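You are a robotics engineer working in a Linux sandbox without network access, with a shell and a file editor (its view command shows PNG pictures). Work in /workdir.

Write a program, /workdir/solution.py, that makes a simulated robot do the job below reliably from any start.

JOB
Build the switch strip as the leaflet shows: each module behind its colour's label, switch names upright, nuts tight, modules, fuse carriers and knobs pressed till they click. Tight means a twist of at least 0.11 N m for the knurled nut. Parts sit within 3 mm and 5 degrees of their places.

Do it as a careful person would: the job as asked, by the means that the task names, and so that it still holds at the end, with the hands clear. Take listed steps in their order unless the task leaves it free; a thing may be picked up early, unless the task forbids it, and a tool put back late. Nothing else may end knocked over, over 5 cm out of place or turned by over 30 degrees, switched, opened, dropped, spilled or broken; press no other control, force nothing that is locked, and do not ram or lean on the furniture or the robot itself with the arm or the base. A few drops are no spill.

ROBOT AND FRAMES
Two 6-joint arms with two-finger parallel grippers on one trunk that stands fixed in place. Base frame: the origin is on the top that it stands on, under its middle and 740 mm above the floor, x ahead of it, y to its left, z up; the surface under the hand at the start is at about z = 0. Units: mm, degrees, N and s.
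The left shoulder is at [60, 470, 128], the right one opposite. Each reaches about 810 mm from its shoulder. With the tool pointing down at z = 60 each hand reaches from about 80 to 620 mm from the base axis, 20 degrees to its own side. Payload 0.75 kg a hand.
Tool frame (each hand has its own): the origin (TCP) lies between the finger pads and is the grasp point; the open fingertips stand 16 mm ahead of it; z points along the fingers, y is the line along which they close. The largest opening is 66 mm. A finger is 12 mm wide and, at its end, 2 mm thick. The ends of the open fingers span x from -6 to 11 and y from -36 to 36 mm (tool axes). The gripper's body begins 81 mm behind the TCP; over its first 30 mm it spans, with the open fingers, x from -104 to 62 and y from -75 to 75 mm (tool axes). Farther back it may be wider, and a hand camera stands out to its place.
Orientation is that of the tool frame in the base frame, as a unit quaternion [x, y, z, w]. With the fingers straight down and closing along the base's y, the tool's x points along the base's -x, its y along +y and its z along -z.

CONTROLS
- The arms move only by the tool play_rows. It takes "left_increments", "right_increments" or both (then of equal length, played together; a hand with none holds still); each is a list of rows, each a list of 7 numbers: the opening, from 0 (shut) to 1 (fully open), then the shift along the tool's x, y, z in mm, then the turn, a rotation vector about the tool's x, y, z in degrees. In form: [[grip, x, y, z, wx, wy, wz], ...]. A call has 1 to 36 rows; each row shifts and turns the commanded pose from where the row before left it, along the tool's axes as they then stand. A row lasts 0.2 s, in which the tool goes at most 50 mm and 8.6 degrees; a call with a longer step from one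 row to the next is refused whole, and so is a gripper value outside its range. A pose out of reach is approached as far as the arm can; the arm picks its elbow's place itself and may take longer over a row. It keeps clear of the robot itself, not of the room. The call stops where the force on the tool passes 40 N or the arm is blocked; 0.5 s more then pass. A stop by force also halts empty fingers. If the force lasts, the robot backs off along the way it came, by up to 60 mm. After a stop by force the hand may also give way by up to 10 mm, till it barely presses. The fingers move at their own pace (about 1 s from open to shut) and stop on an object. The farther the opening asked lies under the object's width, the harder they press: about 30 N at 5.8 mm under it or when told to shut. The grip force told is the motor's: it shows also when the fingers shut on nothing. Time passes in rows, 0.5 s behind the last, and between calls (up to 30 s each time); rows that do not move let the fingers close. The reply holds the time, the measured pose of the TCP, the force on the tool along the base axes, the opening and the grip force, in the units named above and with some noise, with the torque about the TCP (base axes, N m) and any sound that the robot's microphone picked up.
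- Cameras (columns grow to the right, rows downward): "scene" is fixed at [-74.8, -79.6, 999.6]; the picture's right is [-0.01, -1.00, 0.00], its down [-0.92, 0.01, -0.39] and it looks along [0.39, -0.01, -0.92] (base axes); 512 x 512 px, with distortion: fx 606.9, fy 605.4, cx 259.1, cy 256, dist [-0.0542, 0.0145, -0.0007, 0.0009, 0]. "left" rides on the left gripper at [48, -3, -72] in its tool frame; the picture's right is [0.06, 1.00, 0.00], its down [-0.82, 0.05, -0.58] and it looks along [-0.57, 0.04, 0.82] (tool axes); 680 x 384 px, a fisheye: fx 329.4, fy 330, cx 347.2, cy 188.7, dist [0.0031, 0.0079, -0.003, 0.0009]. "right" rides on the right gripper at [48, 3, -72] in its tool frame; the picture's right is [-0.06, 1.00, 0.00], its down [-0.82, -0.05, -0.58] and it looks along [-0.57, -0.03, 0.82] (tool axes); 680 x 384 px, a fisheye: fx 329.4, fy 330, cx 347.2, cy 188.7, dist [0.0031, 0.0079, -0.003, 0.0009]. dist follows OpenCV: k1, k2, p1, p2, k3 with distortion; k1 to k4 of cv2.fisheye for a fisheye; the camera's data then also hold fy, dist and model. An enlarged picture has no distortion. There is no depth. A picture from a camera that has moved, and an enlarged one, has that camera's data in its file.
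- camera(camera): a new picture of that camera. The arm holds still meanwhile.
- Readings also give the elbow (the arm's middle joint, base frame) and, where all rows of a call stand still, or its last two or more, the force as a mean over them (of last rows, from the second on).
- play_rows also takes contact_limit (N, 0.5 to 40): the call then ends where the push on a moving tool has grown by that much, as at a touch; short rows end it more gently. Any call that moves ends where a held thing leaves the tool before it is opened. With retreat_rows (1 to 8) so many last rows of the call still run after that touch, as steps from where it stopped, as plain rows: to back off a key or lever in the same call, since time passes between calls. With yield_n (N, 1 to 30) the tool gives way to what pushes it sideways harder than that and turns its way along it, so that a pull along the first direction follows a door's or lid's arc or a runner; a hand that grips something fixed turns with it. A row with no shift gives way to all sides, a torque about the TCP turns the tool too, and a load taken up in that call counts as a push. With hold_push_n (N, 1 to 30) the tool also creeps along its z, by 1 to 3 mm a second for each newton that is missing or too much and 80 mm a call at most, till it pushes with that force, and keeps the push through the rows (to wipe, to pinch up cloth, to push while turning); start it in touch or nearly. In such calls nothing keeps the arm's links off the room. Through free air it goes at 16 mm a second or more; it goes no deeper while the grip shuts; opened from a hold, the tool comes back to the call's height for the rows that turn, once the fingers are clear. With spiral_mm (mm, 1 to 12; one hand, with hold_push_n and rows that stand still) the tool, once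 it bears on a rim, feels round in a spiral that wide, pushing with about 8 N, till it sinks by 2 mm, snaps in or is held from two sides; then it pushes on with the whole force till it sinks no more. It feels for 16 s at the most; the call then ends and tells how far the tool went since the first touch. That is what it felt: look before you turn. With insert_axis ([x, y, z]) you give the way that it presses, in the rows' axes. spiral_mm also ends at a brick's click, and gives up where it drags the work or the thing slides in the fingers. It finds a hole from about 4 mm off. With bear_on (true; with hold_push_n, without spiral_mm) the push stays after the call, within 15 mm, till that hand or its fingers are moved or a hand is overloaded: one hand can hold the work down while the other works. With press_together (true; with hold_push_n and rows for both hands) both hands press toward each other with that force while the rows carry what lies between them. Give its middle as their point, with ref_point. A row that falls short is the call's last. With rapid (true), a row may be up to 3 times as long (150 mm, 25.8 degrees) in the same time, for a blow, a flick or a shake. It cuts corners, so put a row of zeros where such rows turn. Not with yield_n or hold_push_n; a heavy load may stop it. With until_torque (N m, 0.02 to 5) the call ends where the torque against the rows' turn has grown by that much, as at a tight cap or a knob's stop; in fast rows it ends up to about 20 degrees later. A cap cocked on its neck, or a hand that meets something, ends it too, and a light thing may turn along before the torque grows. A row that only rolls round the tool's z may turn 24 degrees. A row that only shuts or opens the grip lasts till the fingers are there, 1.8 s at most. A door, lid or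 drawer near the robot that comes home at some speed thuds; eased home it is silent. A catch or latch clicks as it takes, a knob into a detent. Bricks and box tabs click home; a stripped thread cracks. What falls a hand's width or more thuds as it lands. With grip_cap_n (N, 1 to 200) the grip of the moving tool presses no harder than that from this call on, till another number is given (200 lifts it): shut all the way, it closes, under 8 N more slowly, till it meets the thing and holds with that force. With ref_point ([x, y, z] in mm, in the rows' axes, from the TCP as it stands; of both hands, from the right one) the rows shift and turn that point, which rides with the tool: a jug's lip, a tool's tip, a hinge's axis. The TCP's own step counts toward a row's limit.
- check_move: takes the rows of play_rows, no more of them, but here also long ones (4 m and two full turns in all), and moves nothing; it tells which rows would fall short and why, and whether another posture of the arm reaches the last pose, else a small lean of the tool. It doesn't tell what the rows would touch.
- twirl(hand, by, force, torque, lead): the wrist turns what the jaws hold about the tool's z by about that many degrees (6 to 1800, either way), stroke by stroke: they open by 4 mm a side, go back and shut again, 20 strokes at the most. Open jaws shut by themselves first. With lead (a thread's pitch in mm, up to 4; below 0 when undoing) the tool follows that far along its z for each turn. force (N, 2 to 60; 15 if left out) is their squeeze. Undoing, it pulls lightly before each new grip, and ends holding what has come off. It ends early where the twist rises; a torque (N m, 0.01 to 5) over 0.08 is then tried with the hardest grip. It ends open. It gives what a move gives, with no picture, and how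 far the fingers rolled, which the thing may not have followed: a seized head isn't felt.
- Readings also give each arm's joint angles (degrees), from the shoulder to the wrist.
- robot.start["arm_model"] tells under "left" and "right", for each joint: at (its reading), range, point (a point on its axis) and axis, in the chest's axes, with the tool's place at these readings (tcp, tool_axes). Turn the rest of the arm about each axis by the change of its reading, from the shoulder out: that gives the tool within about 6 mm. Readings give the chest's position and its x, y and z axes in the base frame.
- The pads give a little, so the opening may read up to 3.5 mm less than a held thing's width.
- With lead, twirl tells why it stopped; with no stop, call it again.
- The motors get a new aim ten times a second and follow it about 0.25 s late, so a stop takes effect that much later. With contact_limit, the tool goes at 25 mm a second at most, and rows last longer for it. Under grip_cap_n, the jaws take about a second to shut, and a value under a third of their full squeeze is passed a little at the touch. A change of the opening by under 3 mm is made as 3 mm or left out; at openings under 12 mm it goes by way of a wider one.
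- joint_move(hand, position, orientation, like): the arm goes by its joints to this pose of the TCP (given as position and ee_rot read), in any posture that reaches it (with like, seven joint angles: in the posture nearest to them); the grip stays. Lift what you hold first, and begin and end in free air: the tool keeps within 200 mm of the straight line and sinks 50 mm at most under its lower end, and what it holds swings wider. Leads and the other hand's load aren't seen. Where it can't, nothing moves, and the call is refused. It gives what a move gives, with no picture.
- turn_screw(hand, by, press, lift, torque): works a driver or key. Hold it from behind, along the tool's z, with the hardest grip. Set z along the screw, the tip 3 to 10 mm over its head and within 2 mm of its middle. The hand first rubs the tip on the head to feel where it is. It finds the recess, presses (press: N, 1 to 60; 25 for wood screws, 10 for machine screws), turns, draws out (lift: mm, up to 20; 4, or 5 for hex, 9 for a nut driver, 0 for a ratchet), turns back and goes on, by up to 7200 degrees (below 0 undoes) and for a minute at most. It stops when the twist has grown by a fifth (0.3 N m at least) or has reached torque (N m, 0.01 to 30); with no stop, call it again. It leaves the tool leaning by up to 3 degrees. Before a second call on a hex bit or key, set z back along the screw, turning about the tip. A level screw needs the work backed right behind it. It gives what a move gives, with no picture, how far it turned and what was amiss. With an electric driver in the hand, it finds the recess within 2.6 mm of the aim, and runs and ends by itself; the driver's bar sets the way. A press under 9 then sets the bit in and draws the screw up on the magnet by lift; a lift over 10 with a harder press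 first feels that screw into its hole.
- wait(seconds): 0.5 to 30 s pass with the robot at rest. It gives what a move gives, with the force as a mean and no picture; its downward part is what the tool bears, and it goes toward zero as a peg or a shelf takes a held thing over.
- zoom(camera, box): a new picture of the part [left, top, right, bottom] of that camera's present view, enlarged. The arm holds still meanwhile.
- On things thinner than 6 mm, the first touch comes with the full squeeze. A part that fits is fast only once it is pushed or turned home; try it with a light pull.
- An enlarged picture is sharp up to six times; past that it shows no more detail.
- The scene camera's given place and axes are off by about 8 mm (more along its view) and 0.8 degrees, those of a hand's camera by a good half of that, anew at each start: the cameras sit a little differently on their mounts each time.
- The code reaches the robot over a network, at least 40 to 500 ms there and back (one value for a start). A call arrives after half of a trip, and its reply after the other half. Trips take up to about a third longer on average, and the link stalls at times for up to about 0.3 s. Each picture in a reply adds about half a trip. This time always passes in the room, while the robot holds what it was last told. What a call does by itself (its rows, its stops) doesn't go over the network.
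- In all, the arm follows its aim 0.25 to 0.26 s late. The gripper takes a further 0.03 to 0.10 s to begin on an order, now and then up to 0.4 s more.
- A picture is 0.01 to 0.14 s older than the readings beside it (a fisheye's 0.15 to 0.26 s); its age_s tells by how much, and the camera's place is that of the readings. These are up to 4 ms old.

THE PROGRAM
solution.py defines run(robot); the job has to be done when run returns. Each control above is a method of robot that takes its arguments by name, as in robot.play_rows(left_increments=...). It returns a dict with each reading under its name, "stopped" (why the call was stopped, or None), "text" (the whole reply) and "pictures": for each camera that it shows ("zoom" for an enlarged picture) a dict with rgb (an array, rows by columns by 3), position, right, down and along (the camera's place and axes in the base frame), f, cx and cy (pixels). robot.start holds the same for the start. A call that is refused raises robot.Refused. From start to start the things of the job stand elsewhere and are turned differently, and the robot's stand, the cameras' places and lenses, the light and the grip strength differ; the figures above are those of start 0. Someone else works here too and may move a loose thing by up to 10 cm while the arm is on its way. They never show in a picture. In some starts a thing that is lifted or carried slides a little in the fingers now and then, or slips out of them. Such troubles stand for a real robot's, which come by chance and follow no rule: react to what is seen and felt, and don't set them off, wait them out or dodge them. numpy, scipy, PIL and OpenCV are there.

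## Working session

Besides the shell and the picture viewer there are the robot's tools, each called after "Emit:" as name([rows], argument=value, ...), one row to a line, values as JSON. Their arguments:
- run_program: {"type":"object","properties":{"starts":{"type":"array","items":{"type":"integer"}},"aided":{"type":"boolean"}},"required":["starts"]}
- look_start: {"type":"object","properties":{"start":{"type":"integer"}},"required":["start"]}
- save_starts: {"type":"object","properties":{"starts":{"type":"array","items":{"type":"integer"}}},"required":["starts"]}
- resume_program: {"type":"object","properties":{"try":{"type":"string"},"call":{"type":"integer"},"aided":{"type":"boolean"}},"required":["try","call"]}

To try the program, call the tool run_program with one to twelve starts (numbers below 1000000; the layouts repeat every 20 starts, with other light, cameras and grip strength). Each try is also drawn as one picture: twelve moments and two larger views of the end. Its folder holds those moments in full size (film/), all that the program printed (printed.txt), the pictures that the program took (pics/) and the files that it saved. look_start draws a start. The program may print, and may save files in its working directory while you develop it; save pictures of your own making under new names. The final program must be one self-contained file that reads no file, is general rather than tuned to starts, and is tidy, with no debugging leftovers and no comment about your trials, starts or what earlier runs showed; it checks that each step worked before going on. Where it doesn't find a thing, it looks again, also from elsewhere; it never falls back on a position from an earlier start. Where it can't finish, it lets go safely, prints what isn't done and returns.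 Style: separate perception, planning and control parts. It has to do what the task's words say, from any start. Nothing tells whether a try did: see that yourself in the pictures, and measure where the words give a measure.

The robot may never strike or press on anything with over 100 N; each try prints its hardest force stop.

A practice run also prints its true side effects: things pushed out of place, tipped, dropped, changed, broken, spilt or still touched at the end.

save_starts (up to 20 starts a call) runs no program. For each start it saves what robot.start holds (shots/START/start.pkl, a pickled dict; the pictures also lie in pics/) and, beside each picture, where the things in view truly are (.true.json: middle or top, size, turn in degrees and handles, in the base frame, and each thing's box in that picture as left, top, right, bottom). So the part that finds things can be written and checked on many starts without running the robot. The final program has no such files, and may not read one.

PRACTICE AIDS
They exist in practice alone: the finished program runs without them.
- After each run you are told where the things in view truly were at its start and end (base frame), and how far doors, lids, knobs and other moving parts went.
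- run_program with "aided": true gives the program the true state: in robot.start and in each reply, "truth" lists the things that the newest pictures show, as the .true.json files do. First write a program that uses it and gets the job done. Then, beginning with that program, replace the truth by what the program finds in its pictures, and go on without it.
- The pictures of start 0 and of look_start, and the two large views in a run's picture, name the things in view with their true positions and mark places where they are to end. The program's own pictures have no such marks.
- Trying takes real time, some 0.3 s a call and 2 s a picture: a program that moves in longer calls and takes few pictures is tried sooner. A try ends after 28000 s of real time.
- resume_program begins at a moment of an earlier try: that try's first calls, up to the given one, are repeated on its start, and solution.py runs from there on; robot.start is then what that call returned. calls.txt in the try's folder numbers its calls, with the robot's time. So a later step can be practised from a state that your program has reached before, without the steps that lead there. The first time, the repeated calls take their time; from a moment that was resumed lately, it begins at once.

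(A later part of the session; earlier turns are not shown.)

```bash
cd /workdir && cat src/f_control.py
```

```text
# ======================================================================================================
# Control
# ======================================================================================================

class Interrupted(Exception):
    """A step did not go as planned; the job looks again and retries."""


class Arm:
    """One arm with its gripper and camera.

    A joint only moves once its command leads it by the width of its friction, so the arm keeps track of
    that lead and reverses it ahead of each change of direction.
    """

    FRICTION = np.array([0.3, 0.52, 0.44, 0.12, 0.1, 0.3]) * DEG

    def __init__(self, robot, side):
        self.robot, self.side, self.sign = robot, side, 1 if side == "left" else -1
        start = robot.start
        self.kinematics = Kinematics(start["arm_model"][side], start["chest position"])
        self.lead = np.zeros(6)
        self.grip = FULL_OPENING
        self.white = np.ones(3)
        self.sounds = []
        self._read(start)
        self.lens = start["pictures"][side]
        self.model = ArmModel(self.kinematics, inverse(self.kinematics.forward(self.motors)) @ camera_pose(self.lens))

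    @property
    def tool(self):
        return self.model.tool(self.motors)

    @property
    def camera(self):
        return self.tool @ self.model.mount

    def _read(self, reply):
        side = self.side
        self.reply = reply
        self.opening = reply[f"{side}_opening"]
        self.force = np.array(reply[f"{side}_ft_force"])
        self.sounds += [str(reply["heard"])] if reply.get("heard") else []
        coarse = self.kinematics.angles(reply[f"{side}_joint angles"])
        tool, points, axes = self.kinematics.chain(coarse)
        # Joint angles come rounded to a millimetre's worth; the position's reading is ten times finer.
        slopes = np.cross(axes, tool[:3, 3] - points).T
        miss = np.array(reply[f"{side}_position"]) - tool[:3, 3]
        self.motors = coarse + slopes.T @ np.linalg.solve(slopes @ slopes.T + 1e4 * np.eye(3), miss)

    def _call(self, control, **arguments):
        try:
            self._read(getattr(self.robot, control)(**arguments))
        except self.robot.Refused as refusal:
            raise Interrupted(f"refused: {refusal}") from refusal

    def rows(self, steps, **options):
        """Plays steps (mm and degrees along and about the tool's axes) as they are."""
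        rows = [[self.grip / FULL_OPENING, *map(float, step)] for step in steps]
        self._call("play_rows", **{f"{self.side}_increments": rows}, **options)

    def _play(self, commands, **options):
        """Sends commanded postures as rows, the first one counted from the command that stands."""
        for first in range(0, len(commands), 36):
            batch = commands[first:first + 36]
            poses = self.kinematics.forward(np.vstack([self.motors + self.lead, batch]))
            self.rows([offset(a, b) / (1, 1, 1, DEG, DEG, DEG) for a, b in zip(poses, poses[1:])], **options)
            self.lead = batch[-1] - self.motors
            if self.reply["stopped"]:
                self.lead = np.zeros(6)
                raise Interrupted(self.reply["stopped"])

    def follow(self, postures, rest=2, **options):
        """Moves through postures, one to a row, and rests for some rows at the last."""
        before = anchor = self.motors
        commands, lead, sense = [], self.lead, np.zeros(6)
        for posture in postures:
            moving = np.abs(posture - anchor) > self.FRICTION / 20
            sense = np.where(moving, np.sign(posture - anchor), sense)
            lead = np.where(moving, sense * self.FRICTION, lead)
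            anchor = np.where(moving, posture, anchor)
            commands.append(posture + lead)
        self._play(np.array(commands + commands[-1:] * rest), **options)
        # A joint that has followed leads by its friction, whatever the bookkeeping had made of it.
        followed = sense * (self.motors - before) > self.FRICTION / 8
        self.lead = np.where(followed, sense * self.FRICTION, np.clip(self.lead, -self.FRICTION, self.FRICTION))

    def posture(self, tool):
        motors = self.model.motors(tool)
        if np.isnan(motors).any():
            raise Interrupted("out of reach")
        return motors

    def swing(self, stops, pace=30.0):
        """Moves all joints evenly from one posture to the next."""
        postures = [self.motors]
        for stop in stops:
            probe = self.kinematics.forward(np.linspace(postures[-1], stop, 13))
            steps = np.array([offset(a, b) for a, b in zip(probe, probe[1:])])
            count = 12 * max(norm(steps[:, :3]).max() / pace, norm(steps[:, 3:]).max() / (6.5 * DEG))
            if count > 0.01:
                postures += [*np.linspace(postures[-1], stop, int(count) + 2)[1:], stop]
        self.follow(postures, rest=1)

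    def line(self, *tools, pace=12.0, **options):
        """Moves the tool straight from pose to pose, by at most pace mm a row."""
        path = [self.tool]
        for tool in tools:
            step = offset(path[-1], tool)
            path += [*between(path[-1], tool, int(max(norm(step[:3]) / pace, norm(step[3:]) / (6 * DEG))) + 1)]
        self.follow(self.posture(np.array(path[1:])), **options)

    def settle(self, tool, point, within, level=1.2, angle=0.7, tries=6):
        """Corrects by the readings until a point that rides with the tool is where a pose close by puts it."""
        for _ in range(tries):
            miss = offset(self.tool @ shift(*point), tool @ shift(*point))
            way = self.tool[:3, :3] @ miss[:3]
            if norm(miss[3:]) > angle * DEG:
                self.line(tool)
            elif norm(way[:2]) > within or abs(way[2]) > level:
                frame, points, axes = self.kinematics.chain(self.motors + self.model.errors[:6])
                slopes = np.cross(axes[:3], apply(frame, point) - points[:3]).T
                step = np.linalg.solve(slopes, way)
                self.follow([self.motors + np.r_[np.where(np.abs(step) * norm(slopes.T) > 0.2, step, 0), 0, 0, 0]])
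            else:
                break

        self.grip = float(np.clip(opening, 0, FULL_OPENING))
        self._play(np.array([self.motors + self.lead]))

    def push(self, force, rows=10, **options):
        """Presses along the fingers with a force, following whatever gives way."""
        self.rows(np.zeros((rows, 6)), hold_push_n=force, **options)
        self.lead = np.zeros(6)

    def twirl(self, degrees, **options):
        self._call("twirl", hand=self.side, by=degrees, **options)
        self.lead, self.grip = np.zeros(6), self.opening

    def view(self, box, blockers=()):
        """An enlarged picture of a part of the camera's field."""
        picture = self.robot.zoom(camera=self.side, box=[int(round(edge)) for edge in box])["pictures"]["zoom"]
        fingers = [piece.placed(self.tool) for side in (-1, 1) for piece in finger(side, self.opening, 1.0)]
        return View(picture, self.camera, fingers + list(blockers), self.white)

    def view_of(self, point, half_width, blockers=()):
        """An enlarged picture of what lies within half_width of a point."""
        lens, seen = self.lens, apply(inverse(self.camera), point)
        corners = (seen[:2] + half_width * np.array([[-1, -1], [1, -1], [-1, 1], [1, 1]])) / seen[2]
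        radius = norm(corners)
        angle = np.arctan(radius)
        bent = angle * (1 + sum(k * angle ** (2 * n + 2) for n, k in enumerate(lens["dist"])))
        pixels = corners * (bent / radius)[:, None] * (lens["f"], lens["fy"]) + (lens["cx"], lens["cy"])
        size = np.array(lens["rgb"].shape[1::-1])
        return self.view(np.r_[np.clip(pixels.min(0), 0, size - 60), np.clip(pixels.max(0), 60, size)], blockers)


class Traffic:
    """Moves one arm at a time through free air, with the other one parked at its side."""

    def __init__(self, robot, world):
        self.world = world
        self.arms = [Arm(robot, side) for side in ("right", "left")]
        self.out = set(self.arms)

    def _go(self, arm, posture, load=None):
        route = plan_route(arm, Terrain(self.world), posture, load)
        if route is None:
            raise Interrupted("no free way")
        arm.swing(route, 22 if load else 30)

    def park(self, arm):
        if arm in self.out:
            arm.grip = FULL_OPENING
            self._go(arm, np.array([arm.sign * 3, -22, 108, 0, 94, 0]) * DEG)
            self.out.discard(arm)

    def travel(self, arm, posture, load=None):
        for other in self.out - {arm}:
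            self.park(other)
        self.out.add(arm)
        self._go(arm, posture, load)

    def look(self, aim, distance, arms=None, **wish):
        """Brings the camera that does it best over a point, and gives its arm."""
        terrain, options = Terrain(self.world), []
        for arm in arms or self.arms:
            cost, posture = plan_look(arm, terrain, aim, distance, **wish)
            options.append((cost + 0.5 * (arm not in self.out), arm, posture))
        cost, arm, posture = min(options, key=lambda option: option[0])
        if not np.isfinite(cost):
            raise Interrupted("no place to look from")
        arm.grip = FULL_OPENING
        self.travel(arm, posture)
        return arm


class Lookout:
    """Takes the pictures from which the arms are calibrated and the world is known."""

    WIDE = (110, 0, 580, 300)

    def __init__(self, world, traffic):
        self.world, self.traffic = world, traffic
        self.calibration = Calibration([arm.model for arm in traffic.arms])
        self.label_views = []

    def _sight_frame(self, arm, reach):
        """Adds a sighting of the frame, if it is found within reach (None: anywhere) of where it should be."""
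        view = arm.view(self.WIDE)
        if reach is None:
            ranges = np.arange(200, 470, 4), np.arange(-320, 220, 4), np.arange(-108, -71, 3)
        else:
            frame, steps = self.calibration.frame, np.arange(-reach, reach + 1, 4)
            ranges = frame[0, 3] + steps, frame[1, 3] + steps, heading(frame) + np.arange(-6, 7, 3)
        match = find_long_part([view], FRAME, *ranges, (20, 20, 20, 5, 5, 5), 12 if reach != 20 else 5)[1]
        if match.support < 0.72 or match.count < 100:
            return False
        self.calibration.add_frame(arm.model, arm.motors, match)
        self.world.strip = self.calibration.frame
        arm.white = white_of(view, view.camera @ match.seen)
        return True

    def calibrate(self, arm):
        """Looks at the frame from all sides, which tells the errors of the arm's joints and camera."""
        for x, y in ((290, -80), (290, 40), (330, -200), (230, -80)):
            if self.world.strip is None:
                self.traffic.travel(arm, arm.posture(pose(DOWN, (x, y, 270))))
                self._sight_frame(arm, None)
        if self.world.strip is None:
            raise Interrupted("the strip's frame is not in sight")
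        side, count = arm.sign, 0
        for yaw, lean, along, distance in ((-45, (0, 0), 60, 250), (0, (0, 0), 70, 200), (-90, (0, 0), 60, 190),
                                           (-170, (10, 20), 80, 220), (70, (0, 0), 110, 190), (-60, (-25, 0), 60, 220),
                                           (-120, (0, 0), 90, 230), (30, (10, -15), 70, 230), (-20, (15, 10), 30, 240)):
            if count < 6:
                with contextlib.suppress(Interrupted):
                    self.traffic.look(apply(self.world.strip, (-side * along, 0, FRAME_TOP)), distance, [arm],
                                      yaw=side * yaw, lean=(lean[0], side * lean[1]))
                    count += self._sight_frame(arm, 20 if count else 48)
        if count < 4:
            raise Interrupted(f"the {arm.side} arm cannot be calibrated")
        self.traffic.look(apply(self.world.strip, (-side * 70, -28, 20)), 220, [arm], yaw=0, lean=(-25, 0))
        self.label_views.append(arm.view(self.WIDE))

    def survey(self, arm):
        """Pictures of the arm's half of the table."""
        views = []
        for x in (428, 308, 188, 68):
            self.traffic.travel(arm, arm.posture(pose(DOWN, (x, 160 if arm.sign > 0 else -310, 260))))
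            views.append(arm.view(self.WIDE))
        return views

    def open_up(self):
        """Calibrates the arms, reads the labels and finds the things on the table. Gives the leaflet's steps."""
        world, views = self.world, []
        for arm in self.traffic.arms:
            self.calibrate(arm)
            views.append(self.survey(arm))
        steps = leaflet_steps(read_labels(self.label_views, world.strip))
        world.seats = [seat for step in steps for seat in step]
        far, views = [view for side in views for view in side[:2]], [view for side in views for view in side]
        for view in views:
            view.block(world.blockers())
        view, match = find_long_part(far, LEAFLET, np.arange(420, 640, 4), np.arange(-400, 200, 6),
                                     np.arange(-114, -65, 2), (20, 20, 0.5, 2, 0.2, 5))
        note('leaflet', match.support, match.count)
        place = view.camera @ match.seen
        world.leaflet = pose(about(Z, heading(place)), place[:3, 3] * (1, 1, 0))
        self._find_fascia(far, np.arange(330, 540, 4), np.arange(-450, 250, 4), np.arange(-114, -65, 3))
        for view in views:
            view.block(world.blockers())
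            world.absorb(find_things(view))
        return steps

    def _find_fascia(self, views, xs, ys, headings):
        view, match = find_long_part(views, FASCIA.shape, xs, ys, headings, (20, 20, 0.5, 0.2, 0.2, 5))
        note('fascia', match.support, match.count)
        if match.support < 0.65 or match.count < 120:
            return None
        thing = Thing([Reading(FASCIA, view.camera @ match.seen, match.support, {"brass": match.merit})])
        self.world.things.append(thing)
        return thing

    def _fascia_near(self, place, reach):
        arm = self.traffic.look(place[:3, 3], 300, yaw=heading(place) + 90)
        steps = np.arange(-reach, reach + 1, 4)
        return self._find_fascia([arm.view(self.WIDE, self.world.blockers(fascia=False))], place[0, 3] + steps,
                                 place[1, 3] + steps, heading(place) + np.arange(-30, 31, 3))

    def inspect(self, thing):
        """Looks closely at a thing. It is forgotten if it is not there."""
        world, reading = self.world, thing.readings[0]
        if reading.kind is FASCIA:
            try:
                found = self._fascia_near(reading.pose, 120)
            finally:
                world.things.remove(thing)
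        else:
            wish = {}
            if reading.kind is CARRIER and abs(reading.pose[2, 2]) < 0.5:
                # Only its rating tells the top of a lying carrier from the bottom: look at one end.
                axis = np.arctan2(reading.pose[1, 2], reading.pose[0, 2]) / DEG
                wish = dict(yaw=(axis + 90) % 180 - 90, lean=(-15, 0), yaw_scale=20)
            arm = self.traffic.look(thing.middle, 175, **wish)
            view = arm.view_of(thing.middle, 72, world.blockers())
            seen = find_things(view)
            note('inspect', arm.side, view.camera, arm.tool, arm.white, thing.middle, [[(r.kind.name, r.pose, r.support, r.scores) for r in rs] for rs in seen])
            world.things.remove(thing)
            world.absorb(seen)
            found = world.near(thing.middle)
        if found:
            found.checked = True

    def search(self, seat, last_seen):
        """Looks over the table, outward from a point, until a thing for a seat turns up."""
        spots = np.array(list(itertools.product(range(70, 520, 140), range(-560, 460, 140), (0,))), float)
        spots = np.vstack([last_seen, spots[norm(spots - last_seen).argsort()]])
        for spot in spots:
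            with contextlib.suppress(Interrupted):
                if seat.kind is FASCIA:
                    self._fascia_near(pose(self.world.strip[:3, :3], spot), 120)
                else:
                    arm = self.traffic.look(spot, 270)
                    self.world.absorb(find_things(arm.view_of(spot, 135, self.world.blockers())))
                while (thing := self.world.thing_for(seat)) and not thing.checked:
                    self.inspect(thing)
                if thing:
                    return


class Fitter:
    """Takes parts, puts them down and fits them to the strip."""

    def __init__(self, world, traffic):
        self.world, self.traffic = world, traffic

    def rise(self, arm, load=None):
        arm.line(plan_rise(arm, Terrain(self.world), arm.tool, load), rest=1)

    def hover(self, arm, tool, load=None):
        self.traffic.travel(arm, arm.posture(plan_rise(arm, Terrain(self.world), tool, load)), load)

    def descend(self, arm, tool, point, within, level=1.2, angle=0.7):
        """Comes straight down to a pose, slowly at the end, and brings a point on the tool into place."""
        height = arm.tool[2, 3] - tool[2, 3]
        if height > 12:
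            arm.line(shift(z=height - 5) @ tool, shift(z=5) @ tool, pace=6)
            if arm.tool[2, 3] > tool[2, 3] + 10:
                raise Interrupted("something is in the way")
        arm.line(tool, pace=2)
        arm.settle(tool, point, within, level, angle)

    def take(self, move, thing, colour):
        """Finds a thing once more from just above it, grips it and lifts it."""
        arm, grasp, kind = move.arm, move.grasp, thing.readings[0].kind
        arm.grip = FULL_OPENING
        self.hover(arm, move.source @ grasp.tool)
        view = arm.view(self.AHEAD) if kind is FASCIA else arm.view_of(kind.middle(move.source), 48)
        reading = relocate(view, kind, move.source)
        drift = offset(move.source, reading.pose)
        trace('relocate', view, kind, reading.pose, f'{reading.support:.2f}', drift / U)
        if reading.support < 0.5:
            raise Interrupted("it is no longer where it was")
        if norm(drift[:3]) > 2.5 and np.isinf(hold_costs(arm, Terrain(self.world, thing), [grasp], reading.pose[None])):
            raise Interrupted("it has moved")
        arm.set_grip(grasp.width + PLAY)
        self.descend(arm, reading.pose @ grasp.tool, PINCH[:3, 3], 1.1, angle=1.2)
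        arm.set_grip(0)
        say('shut', arm, offset(reading.pose @ grasp.tool, arm.tool) / U)
        if not -4.5 < arm.opening - grasp.width < 2.5:
            raise Interrupted("the fingers did not close on it")
        self.world.things.remove(thing)
        return Load(kind, grasp, inverse(grasp.tool))

    AHEAD = (130, 0, 560, 330)

    def check_hold(self, arm, load):
        """Sees how a part sits in the fingers; it may have slid."""
        kind = load.kind
        view = arm.view(self.AHEAD) if kind is FASCIA else arm.view_of(kind.middle(arm.tool @ load.held), 42)
        match = find_held(view, kind, arm.tool, load.held)
        trace('held', view, kind, view.camera @ match.seen, f'{match.support:.2f}', offset(inverse(load.grasp.tool), arm.model.mount @ match.seen) / U)
        if match.support < 0.3:
            raise Interrupted("it does not sit in the fingers as it should")
        load.held = arm.model.mount @ match.seen

    def let_go(self, arm, width):
        arm.set_grip(width + PLAY)

    def put_down(self, arm, load, place):
        self.hover(arm, place @ inverse(load.held), load)
        self.check_hold(arm, load)
        self.descend(arm, place @ inverse(load.held), load.held[:3, 3], 3.0, level=0.7, angle=1.5)
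        say('down', arm, offset(place, arm.tool @ load.held) / U)
        self.let_go(arm, load.grasp.width)

    def enter(self, arm, load, seat, goal):
        """Lines a part up over its seat and feels it into the mouth."""
        for attempt in range(3):
            self.check_hold(arm, load)
            self.descend(arm, shift(z=seat.entry + 2.5) @ goal @ inverse(load.held), load.held[:3, 3], 0.45)
            say('lined', arm, offset(goal, arm.tool @ load.held) / U)
            arm.push(8, rows=2, spiral_mm=2 + attempt / 2)
            say('felt', arm, offset(goal, arm.tool @ load.held) / U)
            if offset(goal, arm.tool @ load.held)[2] < seat.entry - 3:
                return
            arm.push(1)
            self.rise(arm, load)
        raise Interrupted("it does not go in")

    def press_home(self, arm, load, seat, goal):
        for force in (14, 20, 24):
            if arm.sounds:
                break
            arm.push(force)
            say(f'push{force}', arm, offset(goal, arm.tool @ load.held) / U)
        arm.push(1)
        say('eased', arm, offset(goal, arm.tool @ load.held) / U)
        self.let_go(arm, load.grasp.width)

    def fit(self, arm, load, seat, goal):
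        self.hover(arm, goal @ inverse(load.held), load)
        arm.sounds.clear()
        self.enter(arm, load, seat, goal)
        self.press_home(arm, load, seat, goal)
```

```bash
cd /workdir && cat src/c_perception.py
```

```text
# ======================================================================================================
# Perception
# ======================================================================================================

NEAREST = 10.0


def camera_pose(picture):
    axes = np.array([picture["right"], picture["down"], picture["along"]]).T
    return pose(Rotation.from_matrix(axes).as_matrix(), picture["position"])


def grain_of(image, blur):
    """Direction of a picture's edges, as the cosine and sine of twice its angle, spread by blur."""
    gx, gy = cv2.Sobel(image, -1, 1, 0, scale=1 / 8), cv2.Sobel(image, -1, 0, 1, scale=1 / 8)
    xx, yy, xy = (gx * gx).sum(2), (gy * gy).sum(2), (gx * gy).sum(2)
    return cv2.GaussianBlur(np.dstack([xx - yy, 2 * xy]) / (xx + yy + 50)[..., None], (0, 0), blur)


@dataclass
class Match:
    """A shape fitted to a picture."""
    seen: np.ndarray          # its pose in the camera's frame
    support: float = 0.0      # share of its visible edge points that lie on an edge of the picture
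    count: int = 0            # number of those points
    information: np.ndarray = field(default_factory=lambda: np.eye(6) * 1e-6)

    @property
    def merit(self):
        return (self.support - 0.4) * self.count


class View:
    """An enlarged (pinhole) picture, the true pose of its camera and the solids known to be in the way."""

    def __init__(self, picture, camera, blockers=(), white=np.ones(3)):
        self.camera = camera
        self.focal = picture["f"]
        self.centre = np.array([picture["cx"], picture["cy"]]) - 0.5
        rgb = picture["rgb"].astype(np.float32)
        self.image = cv2.GaussianBlur(rgb, (0, 0), 1.0)
        self.linear = cv2.GaussianBlur((rgb / 255) ** 2.2, (0, 0), 1.0)
        self.size = np.array(rgb.shape[1::-1])
        self.blocked = np.zeros(rgb.shape[:2], np.uint8)
        self.tint = white
        self.block(blockers)

    def block(self, solids):
        for solid in solids:
            cv2.fillConvexPoly(self.blocked, self.silhouette(solid).round().astype(np.int32), 1)
        self.white = self.tint * np.median(np.append(self.linear[..., 1][self.blocked == 0], 0.4))
        self._grains = {}

    def pixels(self, points):
        """Picture coordinates of points given in the camera's frame."""
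        return self.focal * points[..., :2] / np.maximum(points[..., 2:], 1e-3) + self.centre

    def on_plane(self, pixels, height):
        """Where the lines of sight through pixels meet the level plane at a height."""
        pixels = np.asarray(pixels, float)
        rays = np.concatenate([(pixels - self.centre) / self.focal, np.ones(pixels.shape[:-1] + (1,))], -1)
        rays = rays @ self.camera[:3, :3].T
        eye = self.camera[:3, 3]
        return eye + rays * (height - eye[2]) / np.minimum(rays[..., 2:], -1e-3)

    @staticmethod
    def sample(image, pixels):
        flat = pixels.reshape(-1, pixels.shape[-2], 2).astype(np.float32)
        values = cv2.remap(image, flat, None, cv2.INTER_LINEAR)
        return values.reshape(pixels.shape[:-1] + image.shape[2:])

    def silhouette(self, solid):
        """Outline in the picture of a solid given in the base frame."""
        ends = apply(inverse(self.camera), solid.ends)
        ends = ends[(ends[..., 2] > NEAREST).any(1)]
        if len(ends) == 0:
            return np.full((1, 2), -1, np.float32)
        way = ends[:, ::-1] - ends
        ends = ends + way * (np.maximum(NEAREST - ends[..., 2:], 0) / np.maximum(way[..., 2:], 1e-9))
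        return cv2.convexHull(self.pixels(ends.reshape(-1, 3)).astype(np.float32))[:, 0]

    def shows(self, points, border=4):
        """Which points (camera frame) lie in the picture and clear of the blockers."""
        pixels = self.pixels(points)
        free = (pixels > border).all(1) & (pixels < self.size - 1 - border).all(1) & (points[:, 2] > NEAREST)
        columns, rows = pixels[free].round().astype(int).T
        free[free] = self.blocked[rows, columns] == 0
        return free

    def footprint(self):
        """Corners of the stretch of table that the picture shows from not too flat an angle."""
        corners = self.on_plane(self.size * np.array([(0, 0), (0, 1), (1, 0), (1, 1)]), 0)[:, :2]
        eye, radius = self.camera[:2, 3], 0.9 * self.camera[2, 3]
        return np.maximum(corners.min(0), eye - radius), np.minimum(corners.max(0), eye + radius)

    def edge_points(self, shape, seen):
        """The shape's visible edge points: their indices, pixels and the edges' normals in the picture."""
        index = shape.seen_from(inverse(seen)[:3, 3])
        index = index[self.shows(apply(seen, shape.points[index]))]
        points = apply(seen, shape.points[index])
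        pixels = self.pixels(points)
        along = self.pixels(points + 0.1 * shape.tangents[index] @ seen[:3, :3].T) - pixels
        broadside = norm(along) > 0.02 * self.focal / points[:, 2]
        along = along[broadside] / norm(along[broadside])[:, None]
        return index[broadside], pixels[broadside], along[:, ::-1] * (-1, 1)

    def _slopes(self, image, pixels, normals, steps):
        line = pixels[:, None] + normals[:, None] * steps[..., None]
        side = normals[:, None, ::-1] * (1.5, -1.5)
        profile = sum(self.sample(image, line + k * side) for k in (-1, 0, 1))
        return norm(profile[:, 2:] - profile[:, :-2]) / 6

    def nearest_edges(self, pixels, normals, reach):
        """Distance along each normal to the likeliest edge within reach, and that edge's strength."""
        def summit(a, b, c):
            return np.clip(0.5 * (a - c) / np.minimum(a - 2 * b + c, -1e-6), -1, 1)

        steps = np.arange(-reach - 2, reach + 3)
        slope = self._slopes(self.image, pixels, normals, steps)
        inner, steps = slope[:, 1:-1], steps[2:-2]
        merit = np.where((inner >= slope[:, :-2]) & (inner > slope[:, 2:]), np.minimum(inner, 12 + 0.1 * inner), 0)
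        merit = merit * np.exp(-0.5 * (steps / (0.6 * reach)) ** 2)
        rows, best = np.arange(len(pixels)), merit.argmax(1)
        distance = steps[best] + summit(*(slope[rows, best + k] for k in range(3)))
        if reach <= 3:
            # A lens blurs light, not pixel values: only in linear light does an edge keep its place.
            fine = self._slopes(self.linear, pixels, normals, distance[:, None] + np.arange(-2, 3))
            distance = distance + summit(*np.log(fine + 1e-6).T)
        return distance, np.where(merit.max(1) > 0, inner[rows, best], 0)

    def fit(self, shape, seen, spread, reaches=(10, 7, 5, 3, 2, 2), prior=None):
        """Draws a shape onto the picture's edges. spread: how far (mm, degrees; along and about the shape's
        axes) it is expected to lie from prior, which is where it starts unless given."""
        prior = seen if prior is None else prior
        stiffness = (np.asarray(spread, float) * (1, 1, 1, DEG, DEG, DEG)) ** -2
        for reach in reaches:
            index, pixels, normals = self.edge_points(shape, seen)
            if len(index) < 12:
                return Match(seen)
            distance, strength = self.nearest_edges(pixels, normals, reach)
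            targets, own = pixels + normals * distance[:, None], shape.points[index]
            trust = np.clip((strength - 1.5) / 6, 0, 1)
            for tolerance in (0.5, 0.3, 0.2):
                points = apply(seen, own)
                misses = ((targets - self.pixels(points)) * normals).sum(1)
                pull = np.c_[normals, -(normals * points[:, :2]).sum(1) / points[:, 2]] * self.focal / points[:, 2:]
                pull = pull @ seen[:3, :3]
                jacobian = np.c_[pull, np.cross(own, pull)]
                weights = trust / (1 + (misses / (reach * tolerance)) ** 2) ** 2 * 4 / reach ** 2
                information = jacobian.T @ (jacobian * weights[:, None])
                gradient = jacobian.T @ (weights * misses) + stiffness * offset(seen, prior)
                seen = nudge(seen, np.linalg.solve(information + np.diag(stiffness), gradient))
        support = (trust * np.exp(-0.5 * (misses / np.maximum(0.9, 0.25 * self.focal / points[:, 2])) ** 2)).mean()
        return Match(seen, float(support), len(index), information + np.eye(6) * 1e-6)

    def grain(self, blur):
        if blur not in self._grains:
            self._grains[blur] = grain_of(self.image, blur) * (self.blocked == 0)[..., None]
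        return self._grains[blur]

    def colours(self, shape, seen, probes):
        """Colours, as if lit from above, at those probes (points with normals) of a shape that are in view."""
        eye = inverse(seen)[:3, 3]
        sight = eye - probes[:, :3]
        probes = probes[(sight * probes[:, 3:]).sum(1) > 0.3 * norm(sight)]
        probes = probes[~shape.hides(eye, probes[:, :3]) & self.shows(apply(seen, probes[:, :3]))]
        if len(probes) == 0:
            return np.zeros((0, 3))
        light = 0.47 + 0.53 * np.maximum(probes[:, 3:] @ (self.camera @ seen)[2, :3], 0)
        return self.sample(self.linear, self.pixels(apply(seen, probes[:, :3]))) / self.white / light[:, None]

    def scan(self, shape, seen, trials, blur, most=200):
        """How well the edges that the shape shows at pose seen line up with the picture's at each trial."""
        index = shape.seen_from(inverse(seen)[:3, 3])
        index = index[np.linspace(0, len(index) - 1, min(most, len(index))).astype(int)]
        own, tangents = shape.points[index].astype(np.float32), shape.tangents[index].astype(np.float32)
        scores = []
        for first in range(0, len(trials), 2000):
            batch = trials[first:first + 2000].astype(np.float32)
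            points = apply(batch, own)
            along = tangents @ np.swapaxes(batch[:, :3, :3], 1, 2)
            u = along[..., 0] * points[..., 2] - points[..., 0] * along[..., 2]
            v = along[..., 1] * points[..., 2] - points[..., 1] * along[..., 2]
            grain = self.sample(self.grain(blur), self.pixels(points))
            agreement = (grain[..., 0] * (v * v - u * u) - grain[..., 1] * 2 * u * v) / (u * u + v * v + 1e-9)
            scores.append(agreement.mean(1))
        return np.concatenate(scores)


def best_apart(scores, places, count):
    """Indices of the best scores whose places (scaled) lie at least 1 apart."""
    scores, chosen = scores.copy(), []
    while len(chosen) < count and scores.max() > -np.inf:
        chosen.append(scores.argmax())
        scores[norm(places - places[chosen[-1]]) < 1] = -np.inf
    return chosen


def find_long_part(views, shape, xs, ys, headings, spread, tries=12):
    """Searches the table for a long thing whose features repeat. Gives the view that shows it best, and the fit."""
    places = np.array(list(itertools.product(xs, ys, headings)), float)
    trials = pose(about(Z, places[:, 2]), places * (1, 1, 0))
    scores = np.array([view.scan(shape, inverse(view.camera) @ trials[len(trials) // 2],
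                                 inverse(view.camera) @ trials, 3.5, 200 // len(views) + 40) for view in views])
    fits = []
    for k in best_apart(scores.sum(0), places / (10, 10, 5), tries):
        view = views[scores[:, k].argmax()]
        fits.append((view, view.fit(shape, inverse(view.camera) @ trials[k], spread, (12, 10, 8, 5, 3, 2))))
    view, best = max(fits, key=lambda fit: fit[1].merit)
    return view, view.fit(shape, best.seen, spread, (6, 5, 4, 3, 3, 2, 2))


class Outline:
    """The rectangle or circle that the top of a resting body shows, and the kinds that rest like that."""

    PIXEL = 1.25

    def __init__(self, width, length, height, is_round):
        self.height, self.rests, self.stencils = height, [], []
        if is_round:
            angle = np.arange(60) * 6 * DEG
            normals = np.c_[np.cos(angle), np.sin(angle)]
            points = normals * width / 2
        else:
            sides = [(side * width / 2, y, 1, 0) for side in (-1, 1) for y in np.arange(1 - length / 2, length / 2)]
            ends = [(x, side * length / 2, 0, 1) for side in (-1, 1) for x in np.arange(1 - width / 2, width / 2)]
            points, normals = np.hsplit(np.array(sides + ends), 2)
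        self.girth, self.rim = len(points), np.c_[points[::4], np.full(len(points[::4]), height)]
        self.headings = np.arange(0, 1 if is_round else 180, 10)
        half = int(norm(points).max() / self.PIXEL) + 1
        for rotation in about(Z, self.headings)[:, :2, :2]:
            column, row = (np.round(points @ rotation.T / self.PIXEL).astype(int) + half).T
            u, v = rotation @ normals.T
            stencil = np.zeros((2, 2 * half + 1, 2 * half + 1), np.float32)
            np.add.at(stencil, (slice(None), row, column), np.array([u * u - v * v, 2 * u * v]) / len(points))
            self.stencils.append(stencil)

    def peaks(self, view):
        """Scores and level poses of the places where a picture shows this outline."""
        xs, ys = (np.arange(a, b, self.PIXEL) for a, b in zip(*view.footprint()))
        grid = np.stack([*np.meshgrid(xs, ys), np.full((len(ys), len(xs)), self.height)], -1)
        pixels = view.pixels(apply(inverse(view.camera), grid)).astype(np.float32)
        fineness = self.PIXEL * view.focal / (view.camera[2, 3] - self.height)
        image = cv2.GaussianBlur(view.image, (0, 0), max(0.35 * fineness, 0.1))
        grain = grain_of(cv2.remap(image, pixels, None, cv2.INTER_LINEAR, borderMode=cv2.BORDER_REPLICATE), 1.0)
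        grain *= view.shows(apply(inverse(view.camera), grid).reshape(-1, 3)).reshape(len(ys), len(xs), 1)
        layers = cv2.split(grain)
        scores = np.array([sum(cv2.filter2D(layer, -1, part) for layer, part in zip(layers, stencil))
                           for stencil in self.stencils])
        best = scores.max(0)
        summits = (best > 0.36) & (best >= cv2.dilate(best, np.ones((5, 5))))
        return [(best[row, column], pose(about(Z, self.headings[scores[:, row, column].argmax()]),
                                         (xs[column], ys[row], 0))) for row, column in np.argwhere(summits)]


def outlines():
    found = {}
    for kind, rotation in ((kind, rotation) for kind in SMALL_KINDS for rotation in kind.rests):
        rest = kind.resting(rotation)
        width, length, depth = np.abs(rotation) @ kind.size
        standing = abs(rotation[2, 2]) > 0.5
        height = apply(rest, Z * kind.size[2] / 2)[2] + (depth / 2 if standing or not kind.is_round else 0)
        if kind.is_round and standing:
            corners = apply(rest, kind.shape.corners)
            width = length = 2 * norm(corners[corners[:, 2] > height - 0.1, :2]).max()
        key = (round(width), round(length), kind.is_round and standing)
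        if key not in found:
            found[key] = Outline(width, length, height, key[2])
        found[key].rests += [(kind, pose(about(Z, half_turn)) @ rest) for half_turn in ((0,) if standing else (0, 180))]
    return list(found.values())


OUTLINES = outlines()
ON_TABLE = (3, 3, 0.4, 0.5, 0.5, 6)


def colour_misfit(colours, name):
    """How unlike a named colour some samples are: about 1 if they are of that colour, 9 at the most."""
    if len(colours) == 0:
        return 2.5
    hue, chroma, grey = PALETTE[name]
    red, green, blue = colours.T
    hues, greys = np.arctan2(np.sqrt(3) * (green - blue), 2 * red - green - blue) / DEG, colours.min(1)
    chromas = colours.max(1) - greys
    hue_error = ((hues - hue + 180) % 360 - 180) / (3 + 0.6 / np.maximum(np.minimum(chromas, chroma) - 0.15, 1e-3) ** 2)
    floor = 0.15 + 0.25 * grey
    misfit = (hue_error ** 2 + (np.log((chromas + floor) / (chroma + floor)) / 0.35) ** 2
              + (np.log((greys + 0.3) / (grey + 0.3)) / 0.45) ** 2)
    return (np.minimum(misfit, 9).sum() + 2.5) / (len(colours) + 1)


@dataclass(eq=False)
class Reading:
    """One way to read a thing in a picture."""
    kind: Kind
    pose: np.ndarray
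    support: float = 1.0
    scores: dict = field(default_factory=dict)    # for each colour: how well the picture bears this reading out

    @property
    def middle(self):
        return self.kind.middle(self.pose)

    @property
    def score(self):
        return max(self.scores.values())


def lettering(view, seen, xs, ys, z):
    """A patch of a part's top as a picture in which white lettering stands out."""
    xs, ys = np.meshgrid(xs, ys)
    return view.sample(view.image, view.pixels(apply(seen, np.stack([xs, ys, np.full_like(xs, z)], -1)))).min(2)


def name_side(view, seen):
    """Above 0 if the name on a switch's rocker lies on its -y half."""
    def strokes(side):
        patch = lettering(view, seen, np.arange(-5.2, 5.3, 0.4), side * np.arange(4, 10.6, 0.5), 39.2)
        return np.abs(patch[:, 2:] - patch[:, :-2]).mean() + np.abs(patch[2:] - patch[:-2]).mean() + 0.3
    return np.log(strokes(-1) / strokes(1))


def rating_on(view, seen):
    """How plainly a carrier's top bears a rating, and a number above 0 if that reads upright.

    A rating ends in an A, which leaves the upper right corner of the lettering emptier than the lower left.
    """
    xs, ys = np.arange(-4.8, 4.81, 0.15), np.arange(-3, 3.01, 0.15)
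    patch = lettering(view, seen, xs, ys, 27.4)
    ground, white = np.percentile(patch, (35, 95))
    ink = np.clip((patch - ground) / (white - ground + 1) - 0.4, 0, None) + 1e-9
    spans = [np.interp((0.02, 0.98), profile.cumsum() / profile.sum(), axis)
             for profile, axis in ((ink.sum(0), xs), (ink.sum(1), ys))]
    u, v = np.meshgrid(*((axis - span.mean()) for axis, span in zip((xs, ys), spans)))
    corners = [np.exp(-((side * u - np.ptp(spans[0]) / 2) ** 2 / 0.6 + (side * v - np.ptp(spans[1]) / 3) ** 2 / 1.0))
               for side in (-1, 1)]
    return white - ground, np.log(((ink * corners[0]).sum() + 1) / ((ink * corners[1]).sum() + 1))


def read_thing(view, kind, guess, reaches):
    """Fits a kind to the picture, starting from a pose at rest, and weighs its edges and colours."""
    spread = np.r_[np.abs(guess[:3, :3].T) @ ON_TABLE[:3], np.abs(guess[:3, :3].T) @ ON_TABLE[3:]]
    match = view.fit(kind.shape, inverse(view.camera) @ guess, spread, reaches)
    paint, casing = (view.colours(kind.shape, match.seen, probes) for probes in (kind.paint, kind.casing))
    edges = match.merit * kind.shape.spacing
    place, reading_way = view.camera @ match.seen, 1
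    sight = inverse(match.seen)[:3, 3] - kind.size * Z
    if kind is SWITCH and upright(place):
        reading_way = name_side(view, match.seen)
    elif kind is CARRIER and sight[2] > 0.3 * norm(sight):
        plainness, reading_way = rating_on(view, match.seen)
        edges += np.clip(plainness - 25, -15, 15)
    scores = {}
    for colour in kind.colours:
        own = colour_misfit(paint, colour)
        body = colour_misfit(casing, "white") if len(kind.casing) else own
        scores[colour] = edges + 8 * (3 - own) + 8 * (3 - body)
    return Reading(kind, place if reading_way > 0 else place @ HALF_TURN, match.support, scores)


def find_things(view):
    """The things that a picture shows on the table, each as its readings, the best one first."""
    peaks = [(score, outline, place) for outline in OUTLINES for score, place in outline.peaks(view)]
    back, candidates = inverse(view.camera), []
    for _, outline, place in sorted(peaks, key=lambda peak: (0.2 - peak[0]) * peak[1].girth ** 0.5):
        middle = apply(place, Z * outline.height / 2)
        if any(found[0].support > 0.7 and found[0].score > 1.2 * outline.girth
               and norm(found[0].middle - middle) < max(found[0].kind.size) / 2 for found in candidates):
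            continue
        if view.shows(apply(back @ place, outline.rim)).mean() < 0.7 or not view.shows(apply(back, middle[None])):
            continue
        reach = int(np.clip(2.5 * view.focal / apply(back, middle)[2], 4, 12))
        readings = []
        for kind, rest in outline.rests:
            readings.append(read_thing(view, kind, place @ rest, (reach, reach // 2 + 1, 3, 2)))
            if readings[0].support < 0.25:
                break
        candidates.append(sorted(readings, key=lambda reading: -reading.score))
    things = []
    for readings in sorted(candidates, key=lambda readings: -readings[0].score):
        best = readings[0]
        if best.support > 0.45 and best.score > 25 and not any(covers(view, other[0], best) for other in things):
            things.append(readings)
    return things


def covers(view, reading, other):
    """Whether two readings claim the same part of a picture."""
    def hull(one):
        pixels = view.pixels(apply(inverse(view.camera) @ one.pose, one.kind.shape.corners))
        return cv2.convexHull(pixels.astype(np.float32))
    hulls = hull(reading), hull(other)
    return cv2.intersectConvexConvex(*hulls)[0] > 0.4 * min(map(cv2.contourArea, hulls))


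def white_of(view, strip):
    """What white looks like to a camera, judged by the frame's grey top."""
    probes = np.array(top_probes(np.arange(-140, 141, 10), (-24.5, 24.5), FRAME_TOP))
    grey = np.median(view.colours(FRAME, inverse(view.camera) @ strip, probes) * view.white, 0)
    return grey / grey[1] / FRAME_TINT


def read_labels(views, strip):
    """The pocket behind each colour's label. Where a label is hidden or unclear the leaflet decides."""
    misfits = 2.0 - 2.0 * np.eye(len(POCKETS))
    for column, x in enumerate(POCKETS):
        probes = np.array([(x + dx, -28.1, 23, 0, -1, 0) for dx in (-8, -3, 3, 8)])
        samples = np.vstack([view.colours(FRAME, inverse(view.camera) @ strip, probes) for view in views])
        misfits[:, column] += [colour_misfit(samples, colour) for colour in LEAFLET_COLOURS]
    return {LEAFLET_COLOURS[row]: POCKETS[column] for row, column in zip(*linear_sum_assignment(misfits))}


def relocate(view, kind, place, reach=10):
    """Reads a thing anew that is expected to rest within reach of a pose."""
    steps = np.arange(-reach, reach + 0.1)
    moves = np.array(list(itertools.product(steps, steps, (0,) if kind.is_round else (-6, -3, 0, 3, 6))))
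    trials = pose(about(Z, moves[:, 2]) @ place[:3, :3], place[:3, 3] + moves * (1, 1, 0))
    back = inverse(view.camera)
    scores = view.scan(kind.shape, back @ place, back @ trials, 3)
    best = max((read_thing(view, kind, trials[k], (10, 7, 5, 3, 2, 2))
                for k in best_apart(scores, moves / (3, 3, 9), 3)), key=lambda reading: reading.support)
    if best.pose[:3, 1] @ place[:3, 1] < 0:
        best.pose = best.pose @ HALF_TURN
    return best


def find_held(view, kind, tool, held):
    """Fits a part that the fingers hold, expected at pose held in the tool frame."""
    moves = np.array(list(itertools.product(np.arange(-4, 4.1, 0.5), (-0.7, 0, 0.7), np.arange(-3, 4.6, 0.75),
                                            (-3, 0, 3))))
    back = inverse(view.camera) @ tool
    trials = back @ PINCH @ pose(about(Y, moves[:, 3]), moves[:, :3]) @ inverse(PINCH) @ held
    scores = view.scan(kind.shape, back @ held, trials, 2.5)
    return max((view.fit(kind.shape, trials[k], (2, 2, 2, 3, 3, 3), (8, 6, 4, 3, 2, 2))
                for k in best_apart(scores, moves / (1, 1, 1.5, 3), 4)), key=lambda match: match.support)


@dataclass(eq=False)
class Thing:
    """A loose thing on the table: the ways to read it, the best first, and whether that is from a close look."""
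    readings: list
    checked: bool = False

    @property
    def middle(self):
        return self.readings[0].middle

    def read_as(self, seat):
        return next((one for one in self.readings if one.kind is seat.kind and seat.colour in one.scores), None)


class World:
    """What is known of the table."""

    STRIP = (Solid(block(304, 56, 0, FRAME_TOP)), Solid(block(346, 24, 0, 8)))
    ROBOT = (Solid(rings((60, 0), (60, 30), (30, 60), (30, 900), sides=8)),
             *(Solid(rings((115, 0), (115, 20), (70, 130), sides=8) + (60, y, 0)) for y in (-470, 470)))
    SAME_PLACE = 22

    def __init__(self):
        self.strip = self.leaflet = None
        self.things, self.seats = [], []

    def fixtures(self):
        """The strip with the parts that are in it, and the robot's post and feet."""
        fitted = [solid.placed(self.strip @ seat.place) for seat in self.seats if seat.filled
                  for solid in seat.kind.shape.solids]
        return [solid.placed(self.strip) for solid in self.STRIP] + fitted + list(self.ROBOT)

    def blockers(self, fascia=True):
        """The large things, whose edges are not to be taken for those of small parts."""
        large = self.fixtures() + [solid.placed(self.leaflet) for solid in LEAFLET.solids if self.leaflet is not None]
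        large += [FASCIA.hull.placed(thing.readings[0].pose) for thing in self.things
                  if fascia and thing.readings[0].kind is FASCIA]
        return [solid.grown(1.5) for solid in large]

    def near(self, point, small=True):
        things = [thing for thing in self.things if (thing.readings[0].kind is not FASCIA) == small]
        nearest = min(things, key=lambda thing: norm(thing.middle - point), default=None)
        return nearest if nearest and norm(nearest.middle - point) < self.SAME_PLACE else None

    def absorb(self, found):
        """Takes in what a picture shows. What a close look has told is kept."""
        for readings in found:
            known = self.near(readings[0].middle)
            if known is None:
                self.things.append(Thing(readings))
            elif not known.checked and readings[0].score > known.readings[0].score:
                known.readings = readings

    def thing_for(self, seat):
        """The thing that goes to a seat when all are shared out among the empty seats, or None."""
        def doubt(thing, empty):
            reading, best = thing.read_as(empty), thing.readings[0]
            if reading is None:
                return 1000
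            return best.score - reading.scores[empty.colour] + 40 * max(0.85 - best.support, 0)

        empties = [other for other in self.seats if not other.filled]
        doubts = [[doubt(thing, empty) for thing in self.things] + [45] * len(empties) for empty in empties]
        chosen = linear_sum_assignment(doubts)[1][empties.index(seat)]
        return self.things[chosen] if chosen < len(self.things) else None
```

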